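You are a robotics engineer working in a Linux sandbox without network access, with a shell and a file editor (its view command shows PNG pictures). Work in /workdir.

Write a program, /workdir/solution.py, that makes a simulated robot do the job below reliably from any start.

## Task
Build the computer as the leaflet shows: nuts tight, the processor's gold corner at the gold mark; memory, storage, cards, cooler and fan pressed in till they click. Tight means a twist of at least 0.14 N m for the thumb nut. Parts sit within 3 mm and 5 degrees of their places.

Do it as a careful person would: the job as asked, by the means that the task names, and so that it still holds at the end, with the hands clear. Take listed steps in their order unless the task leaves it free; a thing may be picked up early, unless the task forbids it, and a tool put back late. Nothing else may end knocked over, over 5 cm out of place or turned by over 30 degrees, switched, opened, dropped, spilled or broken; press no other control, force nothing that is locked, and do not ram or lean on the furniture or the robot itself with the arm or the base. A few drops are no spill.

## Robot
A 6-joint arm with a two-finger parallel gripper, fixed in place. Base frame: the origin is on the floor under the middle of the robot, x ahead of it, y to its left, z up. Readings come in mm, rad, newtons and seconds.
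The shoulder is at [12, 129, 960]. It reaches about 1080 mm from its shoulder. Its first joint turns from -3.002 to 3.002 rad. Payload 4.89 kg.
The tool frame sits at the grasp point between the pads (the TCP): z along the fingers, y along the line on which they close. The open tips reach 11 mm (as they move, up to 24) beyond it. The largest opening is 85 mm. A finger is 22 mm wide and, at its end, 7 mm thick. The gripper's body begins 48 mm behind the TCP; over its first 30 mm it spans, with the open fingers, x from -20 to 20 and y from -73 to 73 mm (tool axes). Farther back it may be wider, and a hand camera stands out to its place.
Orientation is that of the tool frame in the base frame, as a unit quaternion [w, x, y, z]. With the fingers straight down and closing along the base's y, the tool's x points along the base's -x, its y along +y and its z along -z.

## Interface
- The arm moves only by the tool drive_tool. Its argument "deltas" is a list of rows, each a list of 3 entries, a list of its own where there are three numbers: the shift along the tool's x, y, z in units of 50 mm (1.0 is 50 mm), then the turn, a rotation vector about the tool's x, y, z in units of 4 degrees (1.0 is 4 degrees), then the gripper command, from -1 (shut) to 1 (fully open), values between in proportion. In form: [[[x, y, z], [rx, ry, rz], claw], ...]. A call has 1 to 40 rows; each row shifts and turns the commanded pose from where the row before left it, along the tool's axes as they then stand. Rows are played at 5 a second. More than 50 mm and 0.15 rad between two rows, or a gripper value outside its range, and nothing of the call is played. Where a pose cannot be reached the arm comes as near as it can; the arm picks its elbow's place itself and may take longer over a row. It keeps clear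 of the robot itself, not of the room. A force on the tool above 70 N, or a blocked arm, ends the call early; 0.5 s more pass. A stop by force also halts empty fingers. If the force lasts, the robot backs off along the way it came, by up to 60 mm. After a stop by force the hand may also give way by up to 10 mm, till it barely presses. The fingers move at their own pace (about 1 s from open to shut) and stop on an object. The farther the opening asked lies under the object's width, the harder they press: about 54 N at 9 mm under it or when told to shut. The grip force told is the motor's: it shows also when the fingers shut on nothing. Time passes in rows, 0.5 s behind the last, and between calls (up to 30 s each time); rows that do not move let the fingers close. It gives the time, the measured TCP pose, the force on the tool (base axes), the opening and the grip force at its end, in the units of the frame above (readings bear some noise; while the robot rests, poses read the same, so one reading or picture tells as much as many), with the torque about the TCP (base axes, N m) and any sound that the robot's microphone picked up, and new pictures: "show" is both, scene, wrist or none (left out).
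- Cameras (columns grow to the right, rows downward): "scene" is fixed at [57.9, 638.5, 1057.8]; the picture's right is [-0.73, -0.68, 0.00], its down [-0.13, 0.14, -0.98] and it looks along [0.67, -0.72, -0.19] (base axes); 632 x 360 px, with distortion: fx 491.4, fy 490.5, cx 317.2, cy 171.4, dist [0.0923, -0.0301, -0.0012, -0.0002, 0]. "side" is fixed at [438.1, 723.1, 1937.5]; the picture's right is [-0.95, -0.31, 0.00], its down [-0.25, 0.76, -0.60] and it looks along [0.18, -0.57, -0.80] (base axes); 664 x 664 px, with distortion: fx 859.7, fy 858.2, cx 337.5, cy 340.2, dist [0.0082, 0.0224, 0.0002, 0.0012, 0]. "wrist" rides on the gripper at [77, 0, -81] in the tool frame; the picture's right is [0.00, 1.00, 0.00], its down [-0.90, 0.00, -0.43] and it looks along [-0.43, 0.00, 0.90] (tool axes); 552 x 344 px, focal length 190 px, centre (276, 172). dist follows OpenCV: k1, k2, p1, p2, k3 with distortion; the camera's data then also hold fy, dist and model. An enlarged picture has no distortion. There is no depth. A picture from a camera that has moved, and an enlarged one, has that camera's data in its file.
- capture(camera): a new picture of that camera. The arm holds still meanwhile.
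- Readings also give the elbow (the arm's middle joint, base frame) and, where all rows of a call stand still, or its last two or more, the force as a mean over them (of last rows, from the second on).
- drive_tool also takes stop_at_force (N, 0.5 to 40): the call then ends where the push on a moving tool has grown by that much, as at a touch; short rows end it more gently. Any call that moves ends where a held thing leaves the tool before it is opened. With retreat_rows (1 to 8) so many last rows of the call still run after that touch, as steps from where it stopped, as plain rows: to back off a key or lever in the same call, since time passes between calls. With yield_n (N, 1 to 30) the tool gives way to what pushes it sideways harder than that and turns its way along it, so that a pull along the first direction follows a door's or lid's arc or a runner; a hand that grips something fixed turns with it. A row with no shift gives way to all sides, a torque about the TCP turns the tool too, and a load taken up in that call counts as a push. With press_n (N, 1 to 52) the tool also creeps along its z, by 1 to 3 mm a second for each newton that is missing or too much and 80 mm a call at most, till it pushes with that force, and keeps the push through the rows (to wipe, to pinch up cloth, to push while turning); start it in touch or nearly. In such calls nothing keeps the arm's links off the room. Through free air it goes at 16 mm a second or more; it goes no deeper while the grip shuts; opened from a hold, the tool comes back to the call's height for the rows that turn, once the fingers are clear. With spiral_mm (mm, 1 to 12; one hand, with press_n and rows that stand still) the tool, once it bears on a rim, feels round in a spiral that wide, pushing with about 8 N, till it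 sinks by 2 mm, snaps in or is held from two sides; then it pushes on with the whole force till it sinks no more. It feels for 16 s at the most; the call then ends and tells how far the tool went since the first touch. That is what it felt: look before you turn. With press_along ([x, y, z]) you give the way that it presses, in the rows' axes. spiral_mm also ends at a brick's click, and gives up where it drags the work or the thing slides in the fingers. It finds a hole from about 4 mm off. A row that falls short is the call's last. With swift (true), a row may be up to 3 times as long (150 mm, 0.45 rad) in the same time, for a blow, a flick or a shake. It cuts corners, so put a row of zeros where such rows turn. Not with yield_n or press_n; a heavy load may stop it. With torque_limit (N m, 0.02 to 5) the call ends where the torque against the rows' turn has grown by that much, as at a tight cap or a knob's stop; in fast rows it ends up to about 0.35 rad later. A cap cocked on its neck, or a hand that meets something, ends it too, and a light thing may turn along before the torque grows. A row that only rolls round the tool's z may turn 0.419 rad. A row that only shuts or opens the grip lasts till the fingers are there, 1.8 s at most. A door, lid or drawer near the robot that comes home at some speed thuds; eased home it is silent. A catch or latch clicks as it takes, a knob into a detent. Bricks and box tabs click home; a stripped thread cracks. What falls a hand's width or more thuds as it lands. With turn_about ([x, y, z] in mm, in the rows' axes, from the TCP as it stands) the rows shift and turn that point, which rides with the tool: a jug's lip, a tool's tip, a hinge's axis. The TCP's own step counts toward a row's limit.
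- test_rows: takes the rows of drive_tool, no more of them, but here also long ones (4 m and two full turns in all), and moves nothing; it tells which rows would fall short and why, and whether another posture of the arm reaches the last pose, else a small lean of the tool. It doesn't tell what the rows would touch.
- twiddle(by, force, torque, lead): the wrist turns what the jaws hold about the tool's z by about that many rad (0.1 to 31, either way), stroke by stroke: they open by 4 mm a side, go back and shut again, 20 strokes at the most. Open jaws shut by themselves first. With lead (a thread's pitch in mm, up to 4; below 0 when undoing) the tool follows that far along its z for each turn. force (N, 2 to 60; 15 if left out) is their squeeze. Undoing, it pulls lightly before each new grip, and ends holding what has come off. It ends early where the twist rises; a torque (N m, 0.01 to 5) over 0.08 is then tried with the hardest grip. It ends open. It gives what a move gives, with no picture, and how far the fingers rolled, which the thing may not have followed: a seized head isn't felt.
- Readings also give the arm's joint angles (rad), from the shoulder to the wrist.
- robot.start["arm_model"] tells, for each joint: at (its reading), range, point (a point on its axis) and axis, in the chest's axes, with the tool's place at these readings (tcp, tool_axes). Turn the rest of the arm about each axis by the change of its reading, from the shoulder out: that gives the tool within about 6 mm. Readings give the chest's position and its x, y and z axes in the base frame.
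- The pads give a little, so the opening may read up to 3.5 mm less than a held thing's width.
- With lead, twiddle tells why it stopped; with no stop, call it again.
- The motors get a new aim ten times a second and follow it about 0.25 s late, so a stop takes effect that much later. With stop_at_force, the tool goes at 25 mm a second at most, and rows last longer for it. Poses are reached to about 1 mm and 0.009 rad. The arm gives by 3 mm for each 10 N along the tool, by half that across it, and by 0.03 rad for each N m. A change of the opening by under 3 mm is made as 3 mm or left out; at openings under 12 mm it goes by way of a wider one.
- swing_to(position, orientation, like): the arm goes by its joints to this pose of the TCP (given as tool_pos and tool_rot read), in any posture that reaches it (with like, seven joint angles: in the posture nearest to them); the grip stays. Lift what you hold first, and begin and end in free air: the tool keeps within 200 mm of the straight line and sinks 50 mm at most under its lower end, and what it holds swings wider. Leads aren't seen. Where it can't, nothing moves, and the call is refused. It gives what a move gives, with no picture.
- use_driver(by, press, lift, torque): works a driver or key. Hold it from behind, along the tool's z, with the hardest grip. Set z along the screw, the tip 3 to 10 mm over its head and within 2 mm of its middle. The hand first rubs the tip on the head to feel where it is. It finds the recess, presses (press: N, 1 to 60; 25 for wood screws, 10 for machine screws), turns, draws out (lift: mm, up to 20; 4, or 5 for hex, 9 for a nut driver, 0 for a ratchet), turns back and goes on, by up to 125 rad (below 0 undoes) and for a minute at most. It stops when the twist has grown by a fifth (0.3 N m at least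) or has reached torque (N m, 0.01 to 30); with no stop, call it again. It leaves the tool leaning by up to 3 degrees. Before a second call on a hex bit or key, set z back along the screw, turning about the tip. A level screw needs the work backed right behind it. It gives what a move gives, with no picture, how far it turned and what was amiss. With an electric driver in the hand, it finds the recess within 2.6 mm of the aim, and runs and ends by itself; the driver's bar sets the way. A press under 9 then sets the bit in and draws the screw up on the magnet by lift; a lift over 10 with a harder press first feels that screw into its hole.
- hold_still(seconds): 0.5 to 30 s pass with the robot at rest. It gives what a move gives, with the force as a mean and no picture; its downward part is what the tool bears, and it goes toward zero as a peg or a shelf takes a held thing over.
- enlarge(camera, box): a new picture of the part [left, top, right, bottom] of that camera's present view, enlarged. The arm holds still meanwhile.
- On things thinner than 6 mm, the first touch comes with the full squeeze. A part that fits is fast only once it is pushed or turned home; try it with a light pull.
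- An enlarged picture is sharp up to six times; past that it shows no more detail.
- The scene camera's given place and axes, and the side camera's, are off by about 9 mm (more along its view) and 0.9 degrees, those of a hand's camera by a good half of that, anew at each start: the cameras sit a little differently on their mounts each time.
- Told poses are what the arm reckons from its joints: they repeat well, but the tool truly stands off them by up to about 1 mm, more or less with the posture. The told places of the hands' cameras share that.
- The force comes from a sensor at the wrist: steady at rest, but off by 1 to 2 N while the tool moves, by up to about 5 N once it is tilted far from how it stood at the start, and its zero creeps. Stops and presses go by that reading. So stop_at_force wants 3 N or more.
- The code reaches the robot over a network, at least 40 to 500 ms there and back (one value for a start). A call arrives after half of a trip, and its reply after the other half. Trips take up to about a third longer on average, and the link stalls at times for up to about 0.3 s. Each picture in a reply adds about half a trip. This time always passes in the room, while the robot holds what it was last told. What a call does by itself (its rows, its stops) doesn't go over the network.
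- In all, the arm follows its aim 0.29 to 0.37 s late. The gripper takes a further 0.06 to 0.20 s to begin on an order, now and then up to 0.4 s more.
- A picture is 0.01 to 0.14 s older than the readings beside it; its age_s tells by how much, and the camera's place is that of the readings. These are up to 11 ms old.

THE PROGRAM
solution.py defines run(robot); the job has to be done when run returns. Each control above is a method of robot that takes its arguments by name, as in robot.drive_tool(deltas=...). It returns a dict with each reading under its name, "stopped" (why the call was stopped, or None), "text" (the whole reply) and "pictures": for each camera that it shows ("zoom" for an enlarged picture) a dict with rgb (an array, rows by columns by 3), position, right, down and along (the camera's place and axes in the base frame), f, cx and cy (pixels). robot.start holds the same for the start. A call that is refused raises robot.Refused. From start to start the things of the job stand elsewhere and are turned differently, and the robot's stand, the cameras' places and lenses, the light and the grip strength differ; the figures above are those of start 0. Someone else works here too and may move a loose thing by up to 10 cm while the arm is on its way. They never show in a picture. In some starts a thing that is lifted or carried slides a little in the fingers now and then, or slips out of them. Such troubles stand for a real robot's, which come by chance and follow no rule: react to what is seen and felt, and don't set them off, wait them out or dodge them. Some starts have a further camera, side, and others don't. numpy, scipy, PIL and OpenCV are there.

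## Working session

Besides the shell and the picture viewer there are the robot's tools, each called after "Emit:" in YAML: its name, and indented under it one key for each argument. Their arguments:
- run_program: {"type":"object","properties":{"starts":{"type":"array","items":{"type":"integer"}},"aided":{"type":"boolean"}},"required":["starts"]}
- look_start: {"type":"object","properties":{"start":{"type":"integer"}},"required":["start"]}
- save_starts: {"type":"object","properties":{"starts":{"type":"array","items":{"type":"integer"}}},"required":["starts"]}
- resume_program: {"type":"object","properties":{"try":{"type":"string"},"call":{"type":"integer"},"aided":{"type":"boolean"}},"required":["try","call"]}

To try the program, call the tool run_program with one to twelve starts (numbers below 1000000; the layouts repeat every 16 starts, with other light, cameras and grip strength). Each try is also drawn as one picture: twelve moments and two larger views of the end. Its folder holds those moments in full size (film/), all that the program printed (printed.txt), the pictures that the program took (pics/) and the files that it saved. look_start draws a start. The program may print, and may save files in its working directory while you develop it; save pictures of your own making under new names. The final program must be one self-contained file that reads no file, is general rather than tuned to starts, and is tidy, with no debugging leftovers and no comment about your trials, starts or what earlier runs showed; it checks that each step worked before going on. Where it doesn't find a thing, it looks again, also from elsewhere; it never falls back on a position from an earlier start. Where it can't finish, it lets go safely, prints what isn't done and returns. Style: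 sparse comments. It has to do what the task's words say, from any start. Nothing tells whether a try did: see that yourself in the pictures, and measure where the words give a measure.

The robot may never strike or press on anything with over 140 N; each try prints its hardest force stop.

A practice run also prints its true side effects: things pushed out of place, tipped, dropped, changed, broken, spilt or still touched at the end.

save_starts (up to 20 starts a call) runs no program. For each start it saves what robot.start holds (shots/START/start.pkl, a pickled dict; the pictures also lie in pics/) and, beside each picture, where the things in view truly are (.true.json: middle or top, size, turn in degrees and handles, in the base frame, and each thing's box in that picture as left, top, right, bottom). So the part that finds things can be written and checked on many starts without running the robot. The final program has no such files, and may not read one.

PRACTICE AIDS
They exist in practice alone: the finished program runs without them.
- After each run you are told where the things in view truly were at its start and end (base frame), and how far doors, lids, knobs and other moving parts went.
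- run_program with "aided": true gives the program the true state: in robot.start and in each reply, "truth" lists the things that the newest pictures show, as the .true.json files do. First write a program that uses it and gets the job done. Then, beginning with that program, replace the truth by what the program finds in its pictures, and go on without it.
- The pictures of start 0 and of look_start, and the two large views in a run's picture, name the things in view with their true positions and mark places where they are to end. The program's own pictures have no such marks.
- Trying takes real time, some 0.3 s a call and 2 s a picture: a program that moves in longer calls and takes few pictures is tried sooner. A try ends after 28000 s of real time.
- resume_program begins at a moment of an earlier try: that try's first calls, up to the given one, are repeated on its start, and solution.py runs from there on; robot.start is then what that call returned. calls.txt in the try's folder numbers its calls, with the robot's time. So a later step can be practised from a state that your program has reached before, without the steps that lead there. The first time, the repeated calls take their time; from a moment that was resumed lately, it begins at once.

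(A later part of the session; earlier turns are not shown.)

```bash
cd /workdir; ls; wc -l src/* src_v1/*
```

```text
__pycache__
cal
dev.py
edit.py
exp
exp_head.py
mk.sh
ov.py
pics
runs
shots
show.sh
show2.sh
solution.py
src
src_v1
start0
tr.py
util.py
    87 src/a_base.py
   394 src/b_vision.py
   223 src/c_parts.py
   291 src/d_arm.py
   145 src/e_bench.py
   134 src/f_grips.py
   230 src/g_hands.py
   154 src/h_job.py
    52 src/z_dev.py
    87 src_v1/a_base.py
   371 src_v1/b_vision.py
   194 src_v1/c_parts.py
   232 src_v1/d_arm.py
   145 src_v1/e_bench.py
   134 src_v1/f_grips.py
   230 src_v1/g_hands.py
   154 src_v1/h_job.py
    52 src_v1/z_dev.py
  3309 total
```

```bash
cd /workdir; cat src/a_*.py src/b_vision.py
```

```text
"""Builds the computer of the leaflet. Lengths are in mm, angles in rad, poses are 4x4 matrices."""
import copy
import functools

import cv2
import numpy as np
from scipy.spatial.transform import Rotation

X, Y, Z = np.eye(3)
DEG = np.pi / 180


class Failed(Exception):
    """A step that could not be done."""


class Lost(Failed):
    """The held part has left the jaws."""


def unit(v):
    return v / np.linalg.norm(v, axis=-1, keepdims=True)


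def cross(a, b):
    return np.array([a[1] * b[2] - a[2] * b[1], a[2] * b[0] - a[0] * b[2], a[0] * b[1] - a[1] * b[0]])


def pose(p=(0, 0, 0), rotation=None):
    T = np.eye(4)
    T[:3, 3] = p
    if rotation is not None:
        T[:3, :3] = rotation
    return T


def shift(x=0.0, y=0.0, z=0.0):
    return pose((x, y, z))


def turn(axis, angle=1.0):
    return pose(rotation=Rotation.from_rotvec(np.asarray(axis, float) * angle).as_matrix())


def flat(x, y, z, yaw):
    return shift(x, y, z) @ turn(Z, yaw)


def inv(T):
    return pose(-T[:3, :3].T @ T[:3, 3], T[:3, :3].T)


def apply(T, points):
    return np.asarray(points, float) @ T[:3, :3].T + T[:3, 3]


def nudge(six):
    return pose(six[:3], Rotation.from_rotvec(six[3:]).as_matrix())


def as_six(T):
    return np.r_[T[:3, 3], Rotation.from_matrix(T[:3, :3]).as_rotvec()]


def yaw_of(T):
    return np.arctan2(T[1, 0], T[0, 0])


def wrap(angle, period=2 * np.pi):
    return (angle + period / 2) % period - period / 2


def gap(A, B):
    """Distance and angle between two poses."""
    d = as_six(inv(A) @ B)
    return np.linalg.norm(d[:3]), np.linalg.norm(d[3:])


def raised(T, height):
    return shift(z=height) @ T


def blend(A, B, t):
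    rotation = A[:3, :3] @ Rotation.from_rotvec(as_six(inv(A) @ B)[3:] * t).as_matrix()
    return pose(A[:3, 3] * (1 - t) + B[:3, 3] * t, rotation)


# ---------------------------------------------------------------- models and pictures

RED, BROWN, COPPER, GOLD, GREEN, BLUE, NAVY, BLACK, DARK, PALE = range(10)


class Shape:
    """Edge samples of a part, spots of known colour, and the boxes that make up its body."""

    def __init__(self, step=2.0):
        self.step = step
        self.points, self.tangents, self.bulge = np.zeros((0, 3)), np.zeros((0, 3)), np.zeros(0)
        self.low, self.high = np.zeros((0, 3)), np.zeros((0, 3))
        self.spots, self.colours = np.zeros((0, 3)), np.zeros(0, int)

    def add(self, points, tangents, bulge=0.0):
        self.points = np.vstack([self.points, points])
        self.tangents = np.vstack([self.tangents, np.broadcast_to(tangents, points.shape)])
        self.bulge = np.r_[self.bulge, np.full(len(points), bulge)]
        return self

    def line(self, a, b, bulge=0.0):
        a, b = np.array(a, float), np.array(b, float)
        length = np.linalg.norm(b - a)
        if length > 2.5:
            t = np.linspace(1 / length, 1 - 1 / length, max(2, int(length / self.step)))
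            self.add(a + t[:, None] * (b - a), (b - a) / length, bulge)
        return self

    def loop(self, corners):
        for a, b in zip(corners, corners[1:] + corners[:1]):
            self.line(a, b)
        return self

    def rect(self, x0, x1, y0, y1, z):
        return self.loop([(x0, y0, z), (x1, y0, z), (x1, y1, z), (x0, y1, z)])

    def circle(self, centre, radius, u=X, v=Y):
        a = np.linspace(0, 2 * np.pi, max(16, int(2 * np.pi * radius / self.step)), endpoint=False)[:, None]
        return self.add(centre + radius * (np.cos(a) * u + np.sin(a) * v), np.cos(a) * v - np.sin(a) * u)

    def solid(self, x0, x1, y0, y1, z0, z1):
        self.low = np.vstack([self.low, (x0, y0, z0)])
        self.high = np.vstack([self.high, (x1, y1, z1)])
        return self

    def box(self, x0, x1, y0, y1, z0, z1, foot=True):
        self.rect(x0, x1, y0, y1, z1)
        if foot:
            self.rect(x0, x1, y0, y1, z0)
        for x in (x0, x1):
            for y in (y0, y1):
                self.line((x, y, z0), (x, y, z1))
        return self.solid(x0, x1, y0, y1, z0, z1)

    def walls(self, x, y, dx, dy, wall, z0, z1):
        """A rim around an opening that reaches dx and dy either way from (x, y)."""
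        x0, x1, y0, y1 = x - dx - wall, x + dx + wall, y - dy - wall, y + dy + wall
        self.rect(x0, x1, y0, y1, z1).rect(x0, x1, y0, y1, z0).rect(x - dx, x + dx, y - dy, y + dy, z1)
        self.solid(x0, x - dx, y0, y1, z0, z1).solid(x + dx, x1, y0, y1, z0, z1)
        return self.solid(x0, x1, y0, y - dy, z0, z1).solid(x0, x1, y + dy, y1, z0, z1)

    def rod(self, x, y, z0, z1, radius):
        for bulge in (radius, -radius):
            self.line((x, y, z0), (x, y, z1), bulge)
        return self

    def drum(self, x, y, z0, z1, radius, foot=True):
        self.rod(x, y, z0, z1, radius).circle((x, y, z1), radius)
        if foot:
            self.circle((x, y, z0), radius)
        for a in np.radians([15, 35, 55, 75]):
            dx, dy = radius * np.cos(a), radius * np.sin(a)
            self.solid(x - dx, x + dx, y - dy, y + dy, z0, z1)
        return self

    def paint(self, colour, xs, ys, zs):
        spots = np.stack(np.meshgrid(xs, ys, zs), -1).reshape(-1, 3)
        self.spots, self.colours = np.vstack([self.spots, spots]), np.r_[self.colours, np.full(len(spots), colour)]
        return self

    def include(self, other, offset):
        for name in ('points', 'low', 'high', 'spots'):
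            setattr(self, name, np.vstack([getattr(self, name), getattr(other, name) + offset]))
        for name in ('tangents', 'bulge', 'colours'):
            setattr(self, name, np.concatenate([getattr(self, name), getattr(other, name)]))
        return self

    @property
    def middle(self):
        volumes = np.prod(self.high - self.low, axis=1)
        return volumes @ (self.low + self.high) / 2 / volumes.sum()

    def corners(self, T):
        mix = np.array(list(np.ndindex(2, 2, 2)))[:, None]
        return apply(T, (self.low * mix + self.high * (1 - mix)).reshape(-1, 3))

    def boxes(self, T):
        """Rows of centre, three axes and half sizes, for the solids at this pose."""
        axes = np.broadcast_to(T[:3, :3].T, (len(self.low), 3, 3))
        centres, halves = apply(T, (self.low + self.high) / 2), (self.high - self.low) / 2
        return np.concatenate([centres[:, None], axes, halves[:, None]], 1)

    def hides(self, eye, points, margin=-0.15):
        """Which of the points are out of sight from the eye, all in the shape's frame."""
        if not len(self.low) or not len(points):
            return np.zeros(len(points), bool)
        ray = (points - eye)[:, None, :]
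        ray = np.where(np.abs(ray) < 1e-9, 1e-9, ray)
        a, b = (self.low - margin - eye) / ray, (self.high + margin - eye) / ray
        near, far = np.minimum(a, b).max(2), np.maximum(a, b).min(2)
        return ((near < far) & (near < 1) & (far > 0)).any(1)


def camera_pose(picture):
    axes = np.stack([picture[k] for k in ('right', 'down', 'along')], 1).astype(float)
    return pose(picture['position'], Rotation.from_matrix(axes).as_matrix())


class View:
    """A picture with its camera. The mount corrects the camera's told place, white its colour cast.
    Screens are the robot's own bodies, as (shape, pose) pairs."""

    def __init__(self, picture, tool, screens, mount, white):
        self.rgb = np.ascontiguousarray(picture['rgb'])
        self.f, self.centre = float(picture['f']), np.float32([picture['cx'], picture['cy']]) - 0.5
        self.told, self.tool, self.screens, self.mount, self.white = camera_pose(picture), tool, screens, mount, white
        self.size = np.array(self.rgb.shape[1::-1])
        self.blurred = {}

    @property
    def camera(self):
        return self.told @ self.mount

    def from_tool(self):
        """The same view in the tool's frame, in which a held part stands still."""
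        view, back = copy.copy(self), inv(self.tool)
        view.told, view.tool, view.screens = back @ self.told, np.eye(4), [(s, back @ T) for s, T in self.screens]
        return view

    def pixels(self, local):
        return self.f * local[..., :2] / np.maximum(local[..., 2:], 1) + self.centre

    def project(self, points):
        return self.pixels(apply(inv(self.camera), points))

    def on_level(self, uv, z):
        camera = self.camera
        uv = (np.asarray(uv, float) - self.centre) / self.f
        ray = np.concatenate([uv, np.ones(uv.shape[:-1] + (1,))], -1) @ camera[:3, :3].T
        return camera[:3, 3] + ray * (z - camera[2, 3]) / ray[..., 2:]

    def inside(self, uv, border=0):
        u, v, (right, bottom) = uv[..., 0], uv[..., 1], self.size - 1 - border
        return (u >= border) & (v >= border) & (u <= right) & (v <= bottom)

    def sample(self, uv, blur=0.7):
        """Colours at these pixels, on a scale that lifts the dark ones."""
        if blur not in self.blurred:
            self.blurred[blur] = cv2.GaussianBlur(16 * np.sqrt(self.rgb.astype(np.float32) + 8), (0, 0), blur)
        flat_uv = uv.reshape(-1, 2).astype(np.float32)
        grid = np.zeros((-(-len(flat_uv) // 1024) * 1024, 2), np.float32)
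        grid[:len(flat_uv)] = flat_uv
        colours = cv2.remap(self.blurred[blur], grid.reshape(-1, 1024, 2), None, cv2.INTER_LINEAR,
                            borderMode=cv2.BORDER_REPLICATE)
        return colours.reshape(-1, 3)[:len(flat_uv)].reshape(uv.shape[:-1] + (3,))

    def masks(self):
        rgb = cv2.GaussianBlur(self.rgb / (255 * self.white), (0, 0), 0.7).astype(np.float32)
        hue, rich, bright = cv2.split(cv2.cvtColor(rgb, cv2.COLOR_RGB2HSV))
        hue, usual = (hue + 30) % 360 - 30, np.percentile(bright, 65)
        rich = rich * (bright > 0.06)
        bands = [(-20, 6, 0.3), (2, 17, 0.3), (12, 35, 0.35), (33, 68, 0.22), (100, 175, 0.22), (190, 250, 0.28),
                 (210, 250, 0.66)]
        masks = [(hue > low) & (hue < high) & (rich > least) for low, high, least in bands]
        masks += [(bright < share * usual) & (rich < 0.4) for share in (0.45, 0.72)]
        return np.array(masks + [(bright > 0.95 * usual) & (rich < 0.25)])

    def coloured(self, uv, colours):
        u, v = np.moveaxis(np.clip(np.rint(uv), 0, self.size - 1).astype(int), -1, 0)
        return self.masks[colours, v, u] & self.inside(uv)

    def blobs(self, colour, level, least, most):
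        """Middles, on that level, of the patches of a colour whose area lies between least and most."""
        mask = self.masks[colour].astype(np.uint8)
        scale = (self.camera[2, 3] - level) / self.f
        kernel = np.ones((1 + 2 * int(np.sqrt(least) / scale / 8),) * 2, np.uint8)
        mask = cv2.morphologyEx(cv2.morphologyEx(mask, cv2.MORPH_CLOSE, kernel), cv2.MORPH_OPEN, kernel)
        found = []
        for contour in cv2.findContours(mask, cv2.RETR_LIST, cv2.CHAIN_APPROX_NONE)[0]:
            if len(contour) < 5 or cv2.contourArea(contour, True) > 0:
                continue
            rim = self.on_level(contour[:, 0], level)
            if np.all((rim - self.camera[:3, 3]) @ self.camera[:3, 2] > 0):
                middle, sides, _ = cv2.minAreaRect(rim[:, :2].astype(np.float32))
                if least < (sides[0] + scale) * (sides[1] + scale) < most:
                    found.append(np.r_[middle, level])
        return found

    def blocked(self, points, others=()):
        """Which points the robot or the other (shape, pose) pairs cover."""
        hidden = np.zeros(len(points), bool)
        for shape, T, margin in [(*thing, 0.3) for thing in self.screens] + [(*thing, -0.1) for thing in others]:
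            back = inv(T)
            hidden |= shape.hides(apply(back, self.camera[:3, 3]), apply(back, points), margin)
        return hidden

    def outline(self, shape, T, others=()):
        """The shape's edge points and tangents that this view should show, in the shape's frame."""
        eye = apply(inv(T), self.camera[:3, 3])
        side = np.cross(shape.tangents, unit(shape.points - eye))
        slant = np.linalg.norm(side, axis=1)
        points = shape.points + shape.bulge[:, None] * side / np.maximum(slant, 1e-6)[:, None]
        local = apply(inv(self.camera) @ T, points)
        keep = np.flatnonzero(self.inside(self.pixels(local), 4) & (local[:, 2] > 20) & (slant > 0.25))
        keep = keep[~shape.hides(eye, points[keep])]
        keep = keep[~self.blocked(apply(T, points[keep]), others)]
        return points[keep], shape.tangents[keep]

    def spots(self, shape, T, others=()):
        """The shape's coloured spots that this view should show, and their colours."""
        local = apply(inv(self.camera) @ T, shape.spots)
        keep = self.inside(self.pixels(local), 2) & (local[:, 2] > 20)
        keep &= ~shape.hides(apply(inv(T), self.camera[:3, 3]), shape.spots)
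        keep &= ~self.blocked(apply(T, shape.spots), others)
        return shape.spots[keep], shape.colours[keep]

    def edges_near(self, T, points, tangents, reach):
        """Pixel, normal, mm per pixel, and offsets and strengths of the edges that cross each normal."""
        to_camera = inv(self.camera) @ T
        local = apply(to_camera, points)
        uv = self.pixels(local)
        along = unit(self.pixels(apply(to_camera, points + 0.2 * tangents)) - uv)
        normal = along[:, ::-1] * (1, -1)
        scale = local[:, 2] / self.f
        half = int(np.clip(reach / np.median(scale), 3, 60)) + 2
        steps = np.arange(-half, half + 1.0)
        spread = np.linspace(-1, 1, 5)[:, None] * np.clip(0.7 / np.median(scale), 1, 4)
        profile = self.sample(uv[:, None, None] + steps[:, None, None] * normal[:, None, None]
                              + spread * along[:, None, None]).mean(2)
        slope = np.linalg.norm(profile[:, 2:] - profile[:, :-2], axis=2) / 2
        a, b, c = slope[:, :-2], slope[:, 1:-1], slope[:, 2:]
        peak = (b > a) & (b >= c) & (b > 2.0)
        offset = steps[2:-2] + 0.5 * (a - c) / np.minimum(a - 2 * b + c, -1e-6)
        peak &= self.inside(uv[:, None] + offset[..., None] * normal[:, None], 1.5)
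        return uv, normal, scale, offset, np.where(peak, b, 0)


PLANAR = (50, 50, 1e-3, 1e-6, 1e-6, 1)
LEVEL = (50, 50, 2, 1e-6, 1e-6, 1)


class Fit:
    """A shape's pose, fitted to the edges in some views. Slack is how far each of its six coordinates may stray."""

    def __init__(self, shape, T, views, slack=PLANAR, others=(), frame=None):
        self.shape, self.T, self.views, self.others = shape, T, views, others
        self.frame = np.eye(4) if frame is None else frame
        self.start, self.slack = T, np.array(slack, float)
        self.seen, self.support, self.sigma = 0, 0.0, np.full(6, np.inf)

    def measure(self, reach):
        self.marks = []
        for view in self.views:
            points, tangents = view.outline(self.shape, self.T, self.others)
            if len(points):
                self.marks.append((view, points) + view.edges_near(self.T, points, tangents, reach))

    def equations(self, width):
        """Normal equations for the pose (first six) and the camera's mount (last six)."""
        H, g, self.hits = np.zeros((12, 12)), np.zeros(12), []
        for view, points, uv, normal, scale, offset, strength in self.marks:
            to_camera = inv(view.camera) @ self.T
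            local = apply(to_camera, points)
            miss = (offset - ((view.pixels(local) - uv) * normal).sum(1)[:, None]) * scale[:, None]
            spread = np.maximum(width, 0.7 * scale)[:, None]
            weight = strength / (strength + 6) * np.exp(-0.5 * (miss / spread) ** 2)
            rows = np.arange(len(points))
            best = weight.argmax(1)
            miss, weight = miss[rows, best], weight[rows, best]
            pull = np.c_[normal, -(normal * local[:, :2]).sum(1) / local[:, 2]]
            own = pull @ to_camera[:3, :3] @ self.frame[:3, :3]
            J = np.c_[own, np.cross(apply(inv(self.frame), points), own), -pull, -np.cross(local, pull)]
            trust = weight / np.maximum(0.5, 1.5 * scale) ** 2
            H += J.T @ (J * trust[:, None])
            g += J.T @ (miss * trust)
            self.hits.append(np.minimum(1, weight / 0.3) * (np.abs(miss) < np.maximum(0.5, 1.2 * scale)))
        self.seen = sum(map(len, self.hits))
        self.support = sum(hits.sum() for hits in self.hits) / max(self.seen, 1)
        strayed = as_six(inv(self.start @ self.frame) @ self.T @ self.frame)
        H[:6, :6] += np.diag(self.slack ** -2)
        g[:6] -= strayed / self.slack ** 2
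        return H, g

    def move(self, six):
        self.T = self.T @ self.frame @ nudge(six) @ inv(self.frame)

    def refine(self, widths=(1.0, 0.5, 0.3)):
        for width in widths:
            self.measure(3 * width + 0.5)
            for _ in range(6):
                H, g = self.equations(width)
                self.move(np.linalg.solve(H[:6, :6], g[:6]))
        self.sigma = np.sqrt(np.diag(np.linalg.inv(H[:6, :6])))
        return self

    def colour_match(self):
        hits = [view.coloured(view.project(apply(self.T, spots)), colours)
                for view in self.views for spots, colours in [view.spots(self.shape, self.T, self.others)]]
        return (np.concatenate(hits).sum() + 0.5) / (sum(map(len, hits)) + 1)

    def quality(self):
        return self.support * np.sqrt(self.colour_match()) * min(1, self.seen / (0.3 * len(self.shape.points)))

    def evidence(self, other):
        """The support among those edges that would show elsewhere in the other fit."""
        total, count = 4.0, 8
        for (view, points, _, normal, scale, _, _), hits in zip(self.marks, self.hits):
            moved = view.project(apply(other.T, points)) - view.project(apply(self.T, points))
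            telling = np.abs((moved * normal).sum(1)) * scale > 0.8
            total, count = total + hits[telling].sum(), count + telling.sum()
        return total / count

    def search(self, spans, grain):
        """Moves to the best pose on a grid that reaches spans either way in each of the six coordinates."""
        self.score = 0.0
        sights = [(view, *view.outline(self.shape, self.T, self.others), *view.spots(self.shape, self.T, self.others))
                  for view in self.views]
        sights = [s for s in sights if len(s[1]) > 3]
        if not sights:
            return self
        arm = np.sqrt(np.mean(apply(inv(self.frame), np.vstack([s[1] for s in sights])) ** 2) * 3)
        axes = [np.linspace(-s, s, 2 * int(np.ceil(s * (arm if k > 2 else 1) / grain)) + 1)
                for k, s in enumerate(spans)]
        grid = np.stack(np.meshgrid(*axes, indexing='ij'), -1).reshape(-1, 6).astype(np.float32)
        turns = Rotation.from_rotvec(grid[:, 3:]).as_matrix().astype(np.float32)
        edges, colour = np.zeros((2, len(grid)))
        total, used, painted = sum(len(s[1]) for s in sights), 0, 0
        for view, points, tangents, spots, colours in sights:
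            pick = np.linspace(0, len(points) - 1, min(len(points), 3 + 200 * len(points) // total)).astype(int)
            used, painted = used + len(pick), painted + len(spots)
            to_camera = (inv(view.camera) @ self.T @ self.frame).astype(np.float32)
            points, spots = (apply(inv(self.frame), p).astype(np.float32) for p in (points[pick], spots))
            tangents = (tangents[pick] @ self.frame[:3, :3]).astype(np.float32)
            blur = max(0.8, round(grain * view.f / np.median(apply(to_camera, points)[:, 2])) / 2)
            for i in range(0, len(grid), 500):
                R = (to_camera[:3, :3] @ turns[i:i + 500]).transpose(0, 2, 1)
                origin = (grid[i:i + 500, :3] @ to_camera[:3, :3].T + to_camera[:3, 3])[:, None]
                local = points @ R + origin
                uv = view.pixels(local)
                along = view.pixels(local + tangents @ R) - uv
                normal = along[..., ::-1] * np.float32([blur, -blur]) / np.hypot(along[..., :1], along[..., 1:] + 1e-6)
                step = view.sample(uv + normal, blur) - view.sample(uv - normal, blur)
                step = np.sqrt(np.einsum('...k,...k', step, step))
                edges[i:i + 500] += (step / (step + 15) * view.inside(uv)).sum(1)
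                colour[i:i + 500] += view.coloured(view.pixels(spots @ R + origin), colours).sum(1)
        score = edges / used + 0.4 * colour / (painted + 2)
        self.score = score.max()
        self.move(grid[score.argmax()].astype(float))
        return self


def calibrate(fit, mount):
    """Fits the pose and, in place, the mount that the views share. Each view first finds its edges alone."""
    alone = [Fit(fit.shape, fit.T, [view], (20, 20, 10, 0.02, 0.02, 0.03), fit.others) for view in fit.views]
    alone = [f.search((15, 15, 8, 0, 0, 0.015), 3).refine((2, 1, 0.5)) for f in alone]
    fit.marks = [mark for f in alone if f.support > 0.6 for mark in f.marks]
    slack = np.array([8, 8, 8, 0.02, 0.02, 0.02])
    for width in (20, 5, 2, 1, 0.5, 0.3):
        if width < 2:
            fit.measure(3 * width + 0.5)
        for _ in range(6):
            H, g = fit.equations(width)
            H[6:, 6:] += np.diag(slack ** -2)
            g[6:] -= as_six(mount) / slack ** 2
            step = np.linalg.solve(H, g)
            fit.move(step[:6])
            mount[:] = mount @ nudge(step[6:])
    return fit


def register(view, shape, T, point, span, others):
    """Corrects, in place, the mount of a far view so that it shows the shape at T; returns the support."""
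    frame = inv(T) @ pose(point, view.camera[:3, :3])
    fit = Fit(shape, T, [view], (span, span, span / 2) + (span / 1500,) * 3, others, frame)
    if span > 10:
        fit.search((span, span, 0, 0, 0, 0.02), 3).refine((3, 2))
    fit.search((2, 2, 0, 0, 0, 0), 0.7).refine()
    say('register', (as_six(inv(T @ frame) @ fit.T @ frame) * (1, 1, 1, 1e3, 1e3, 1e3)).round(1), 'sup %.2f' % fit.support, fit.seen)  # dev
    if fit.support > 0.5:
        view.mount[:] = inv(view.told) @ T @ inv(fit.T) @ view.camera
    return fit.support
```

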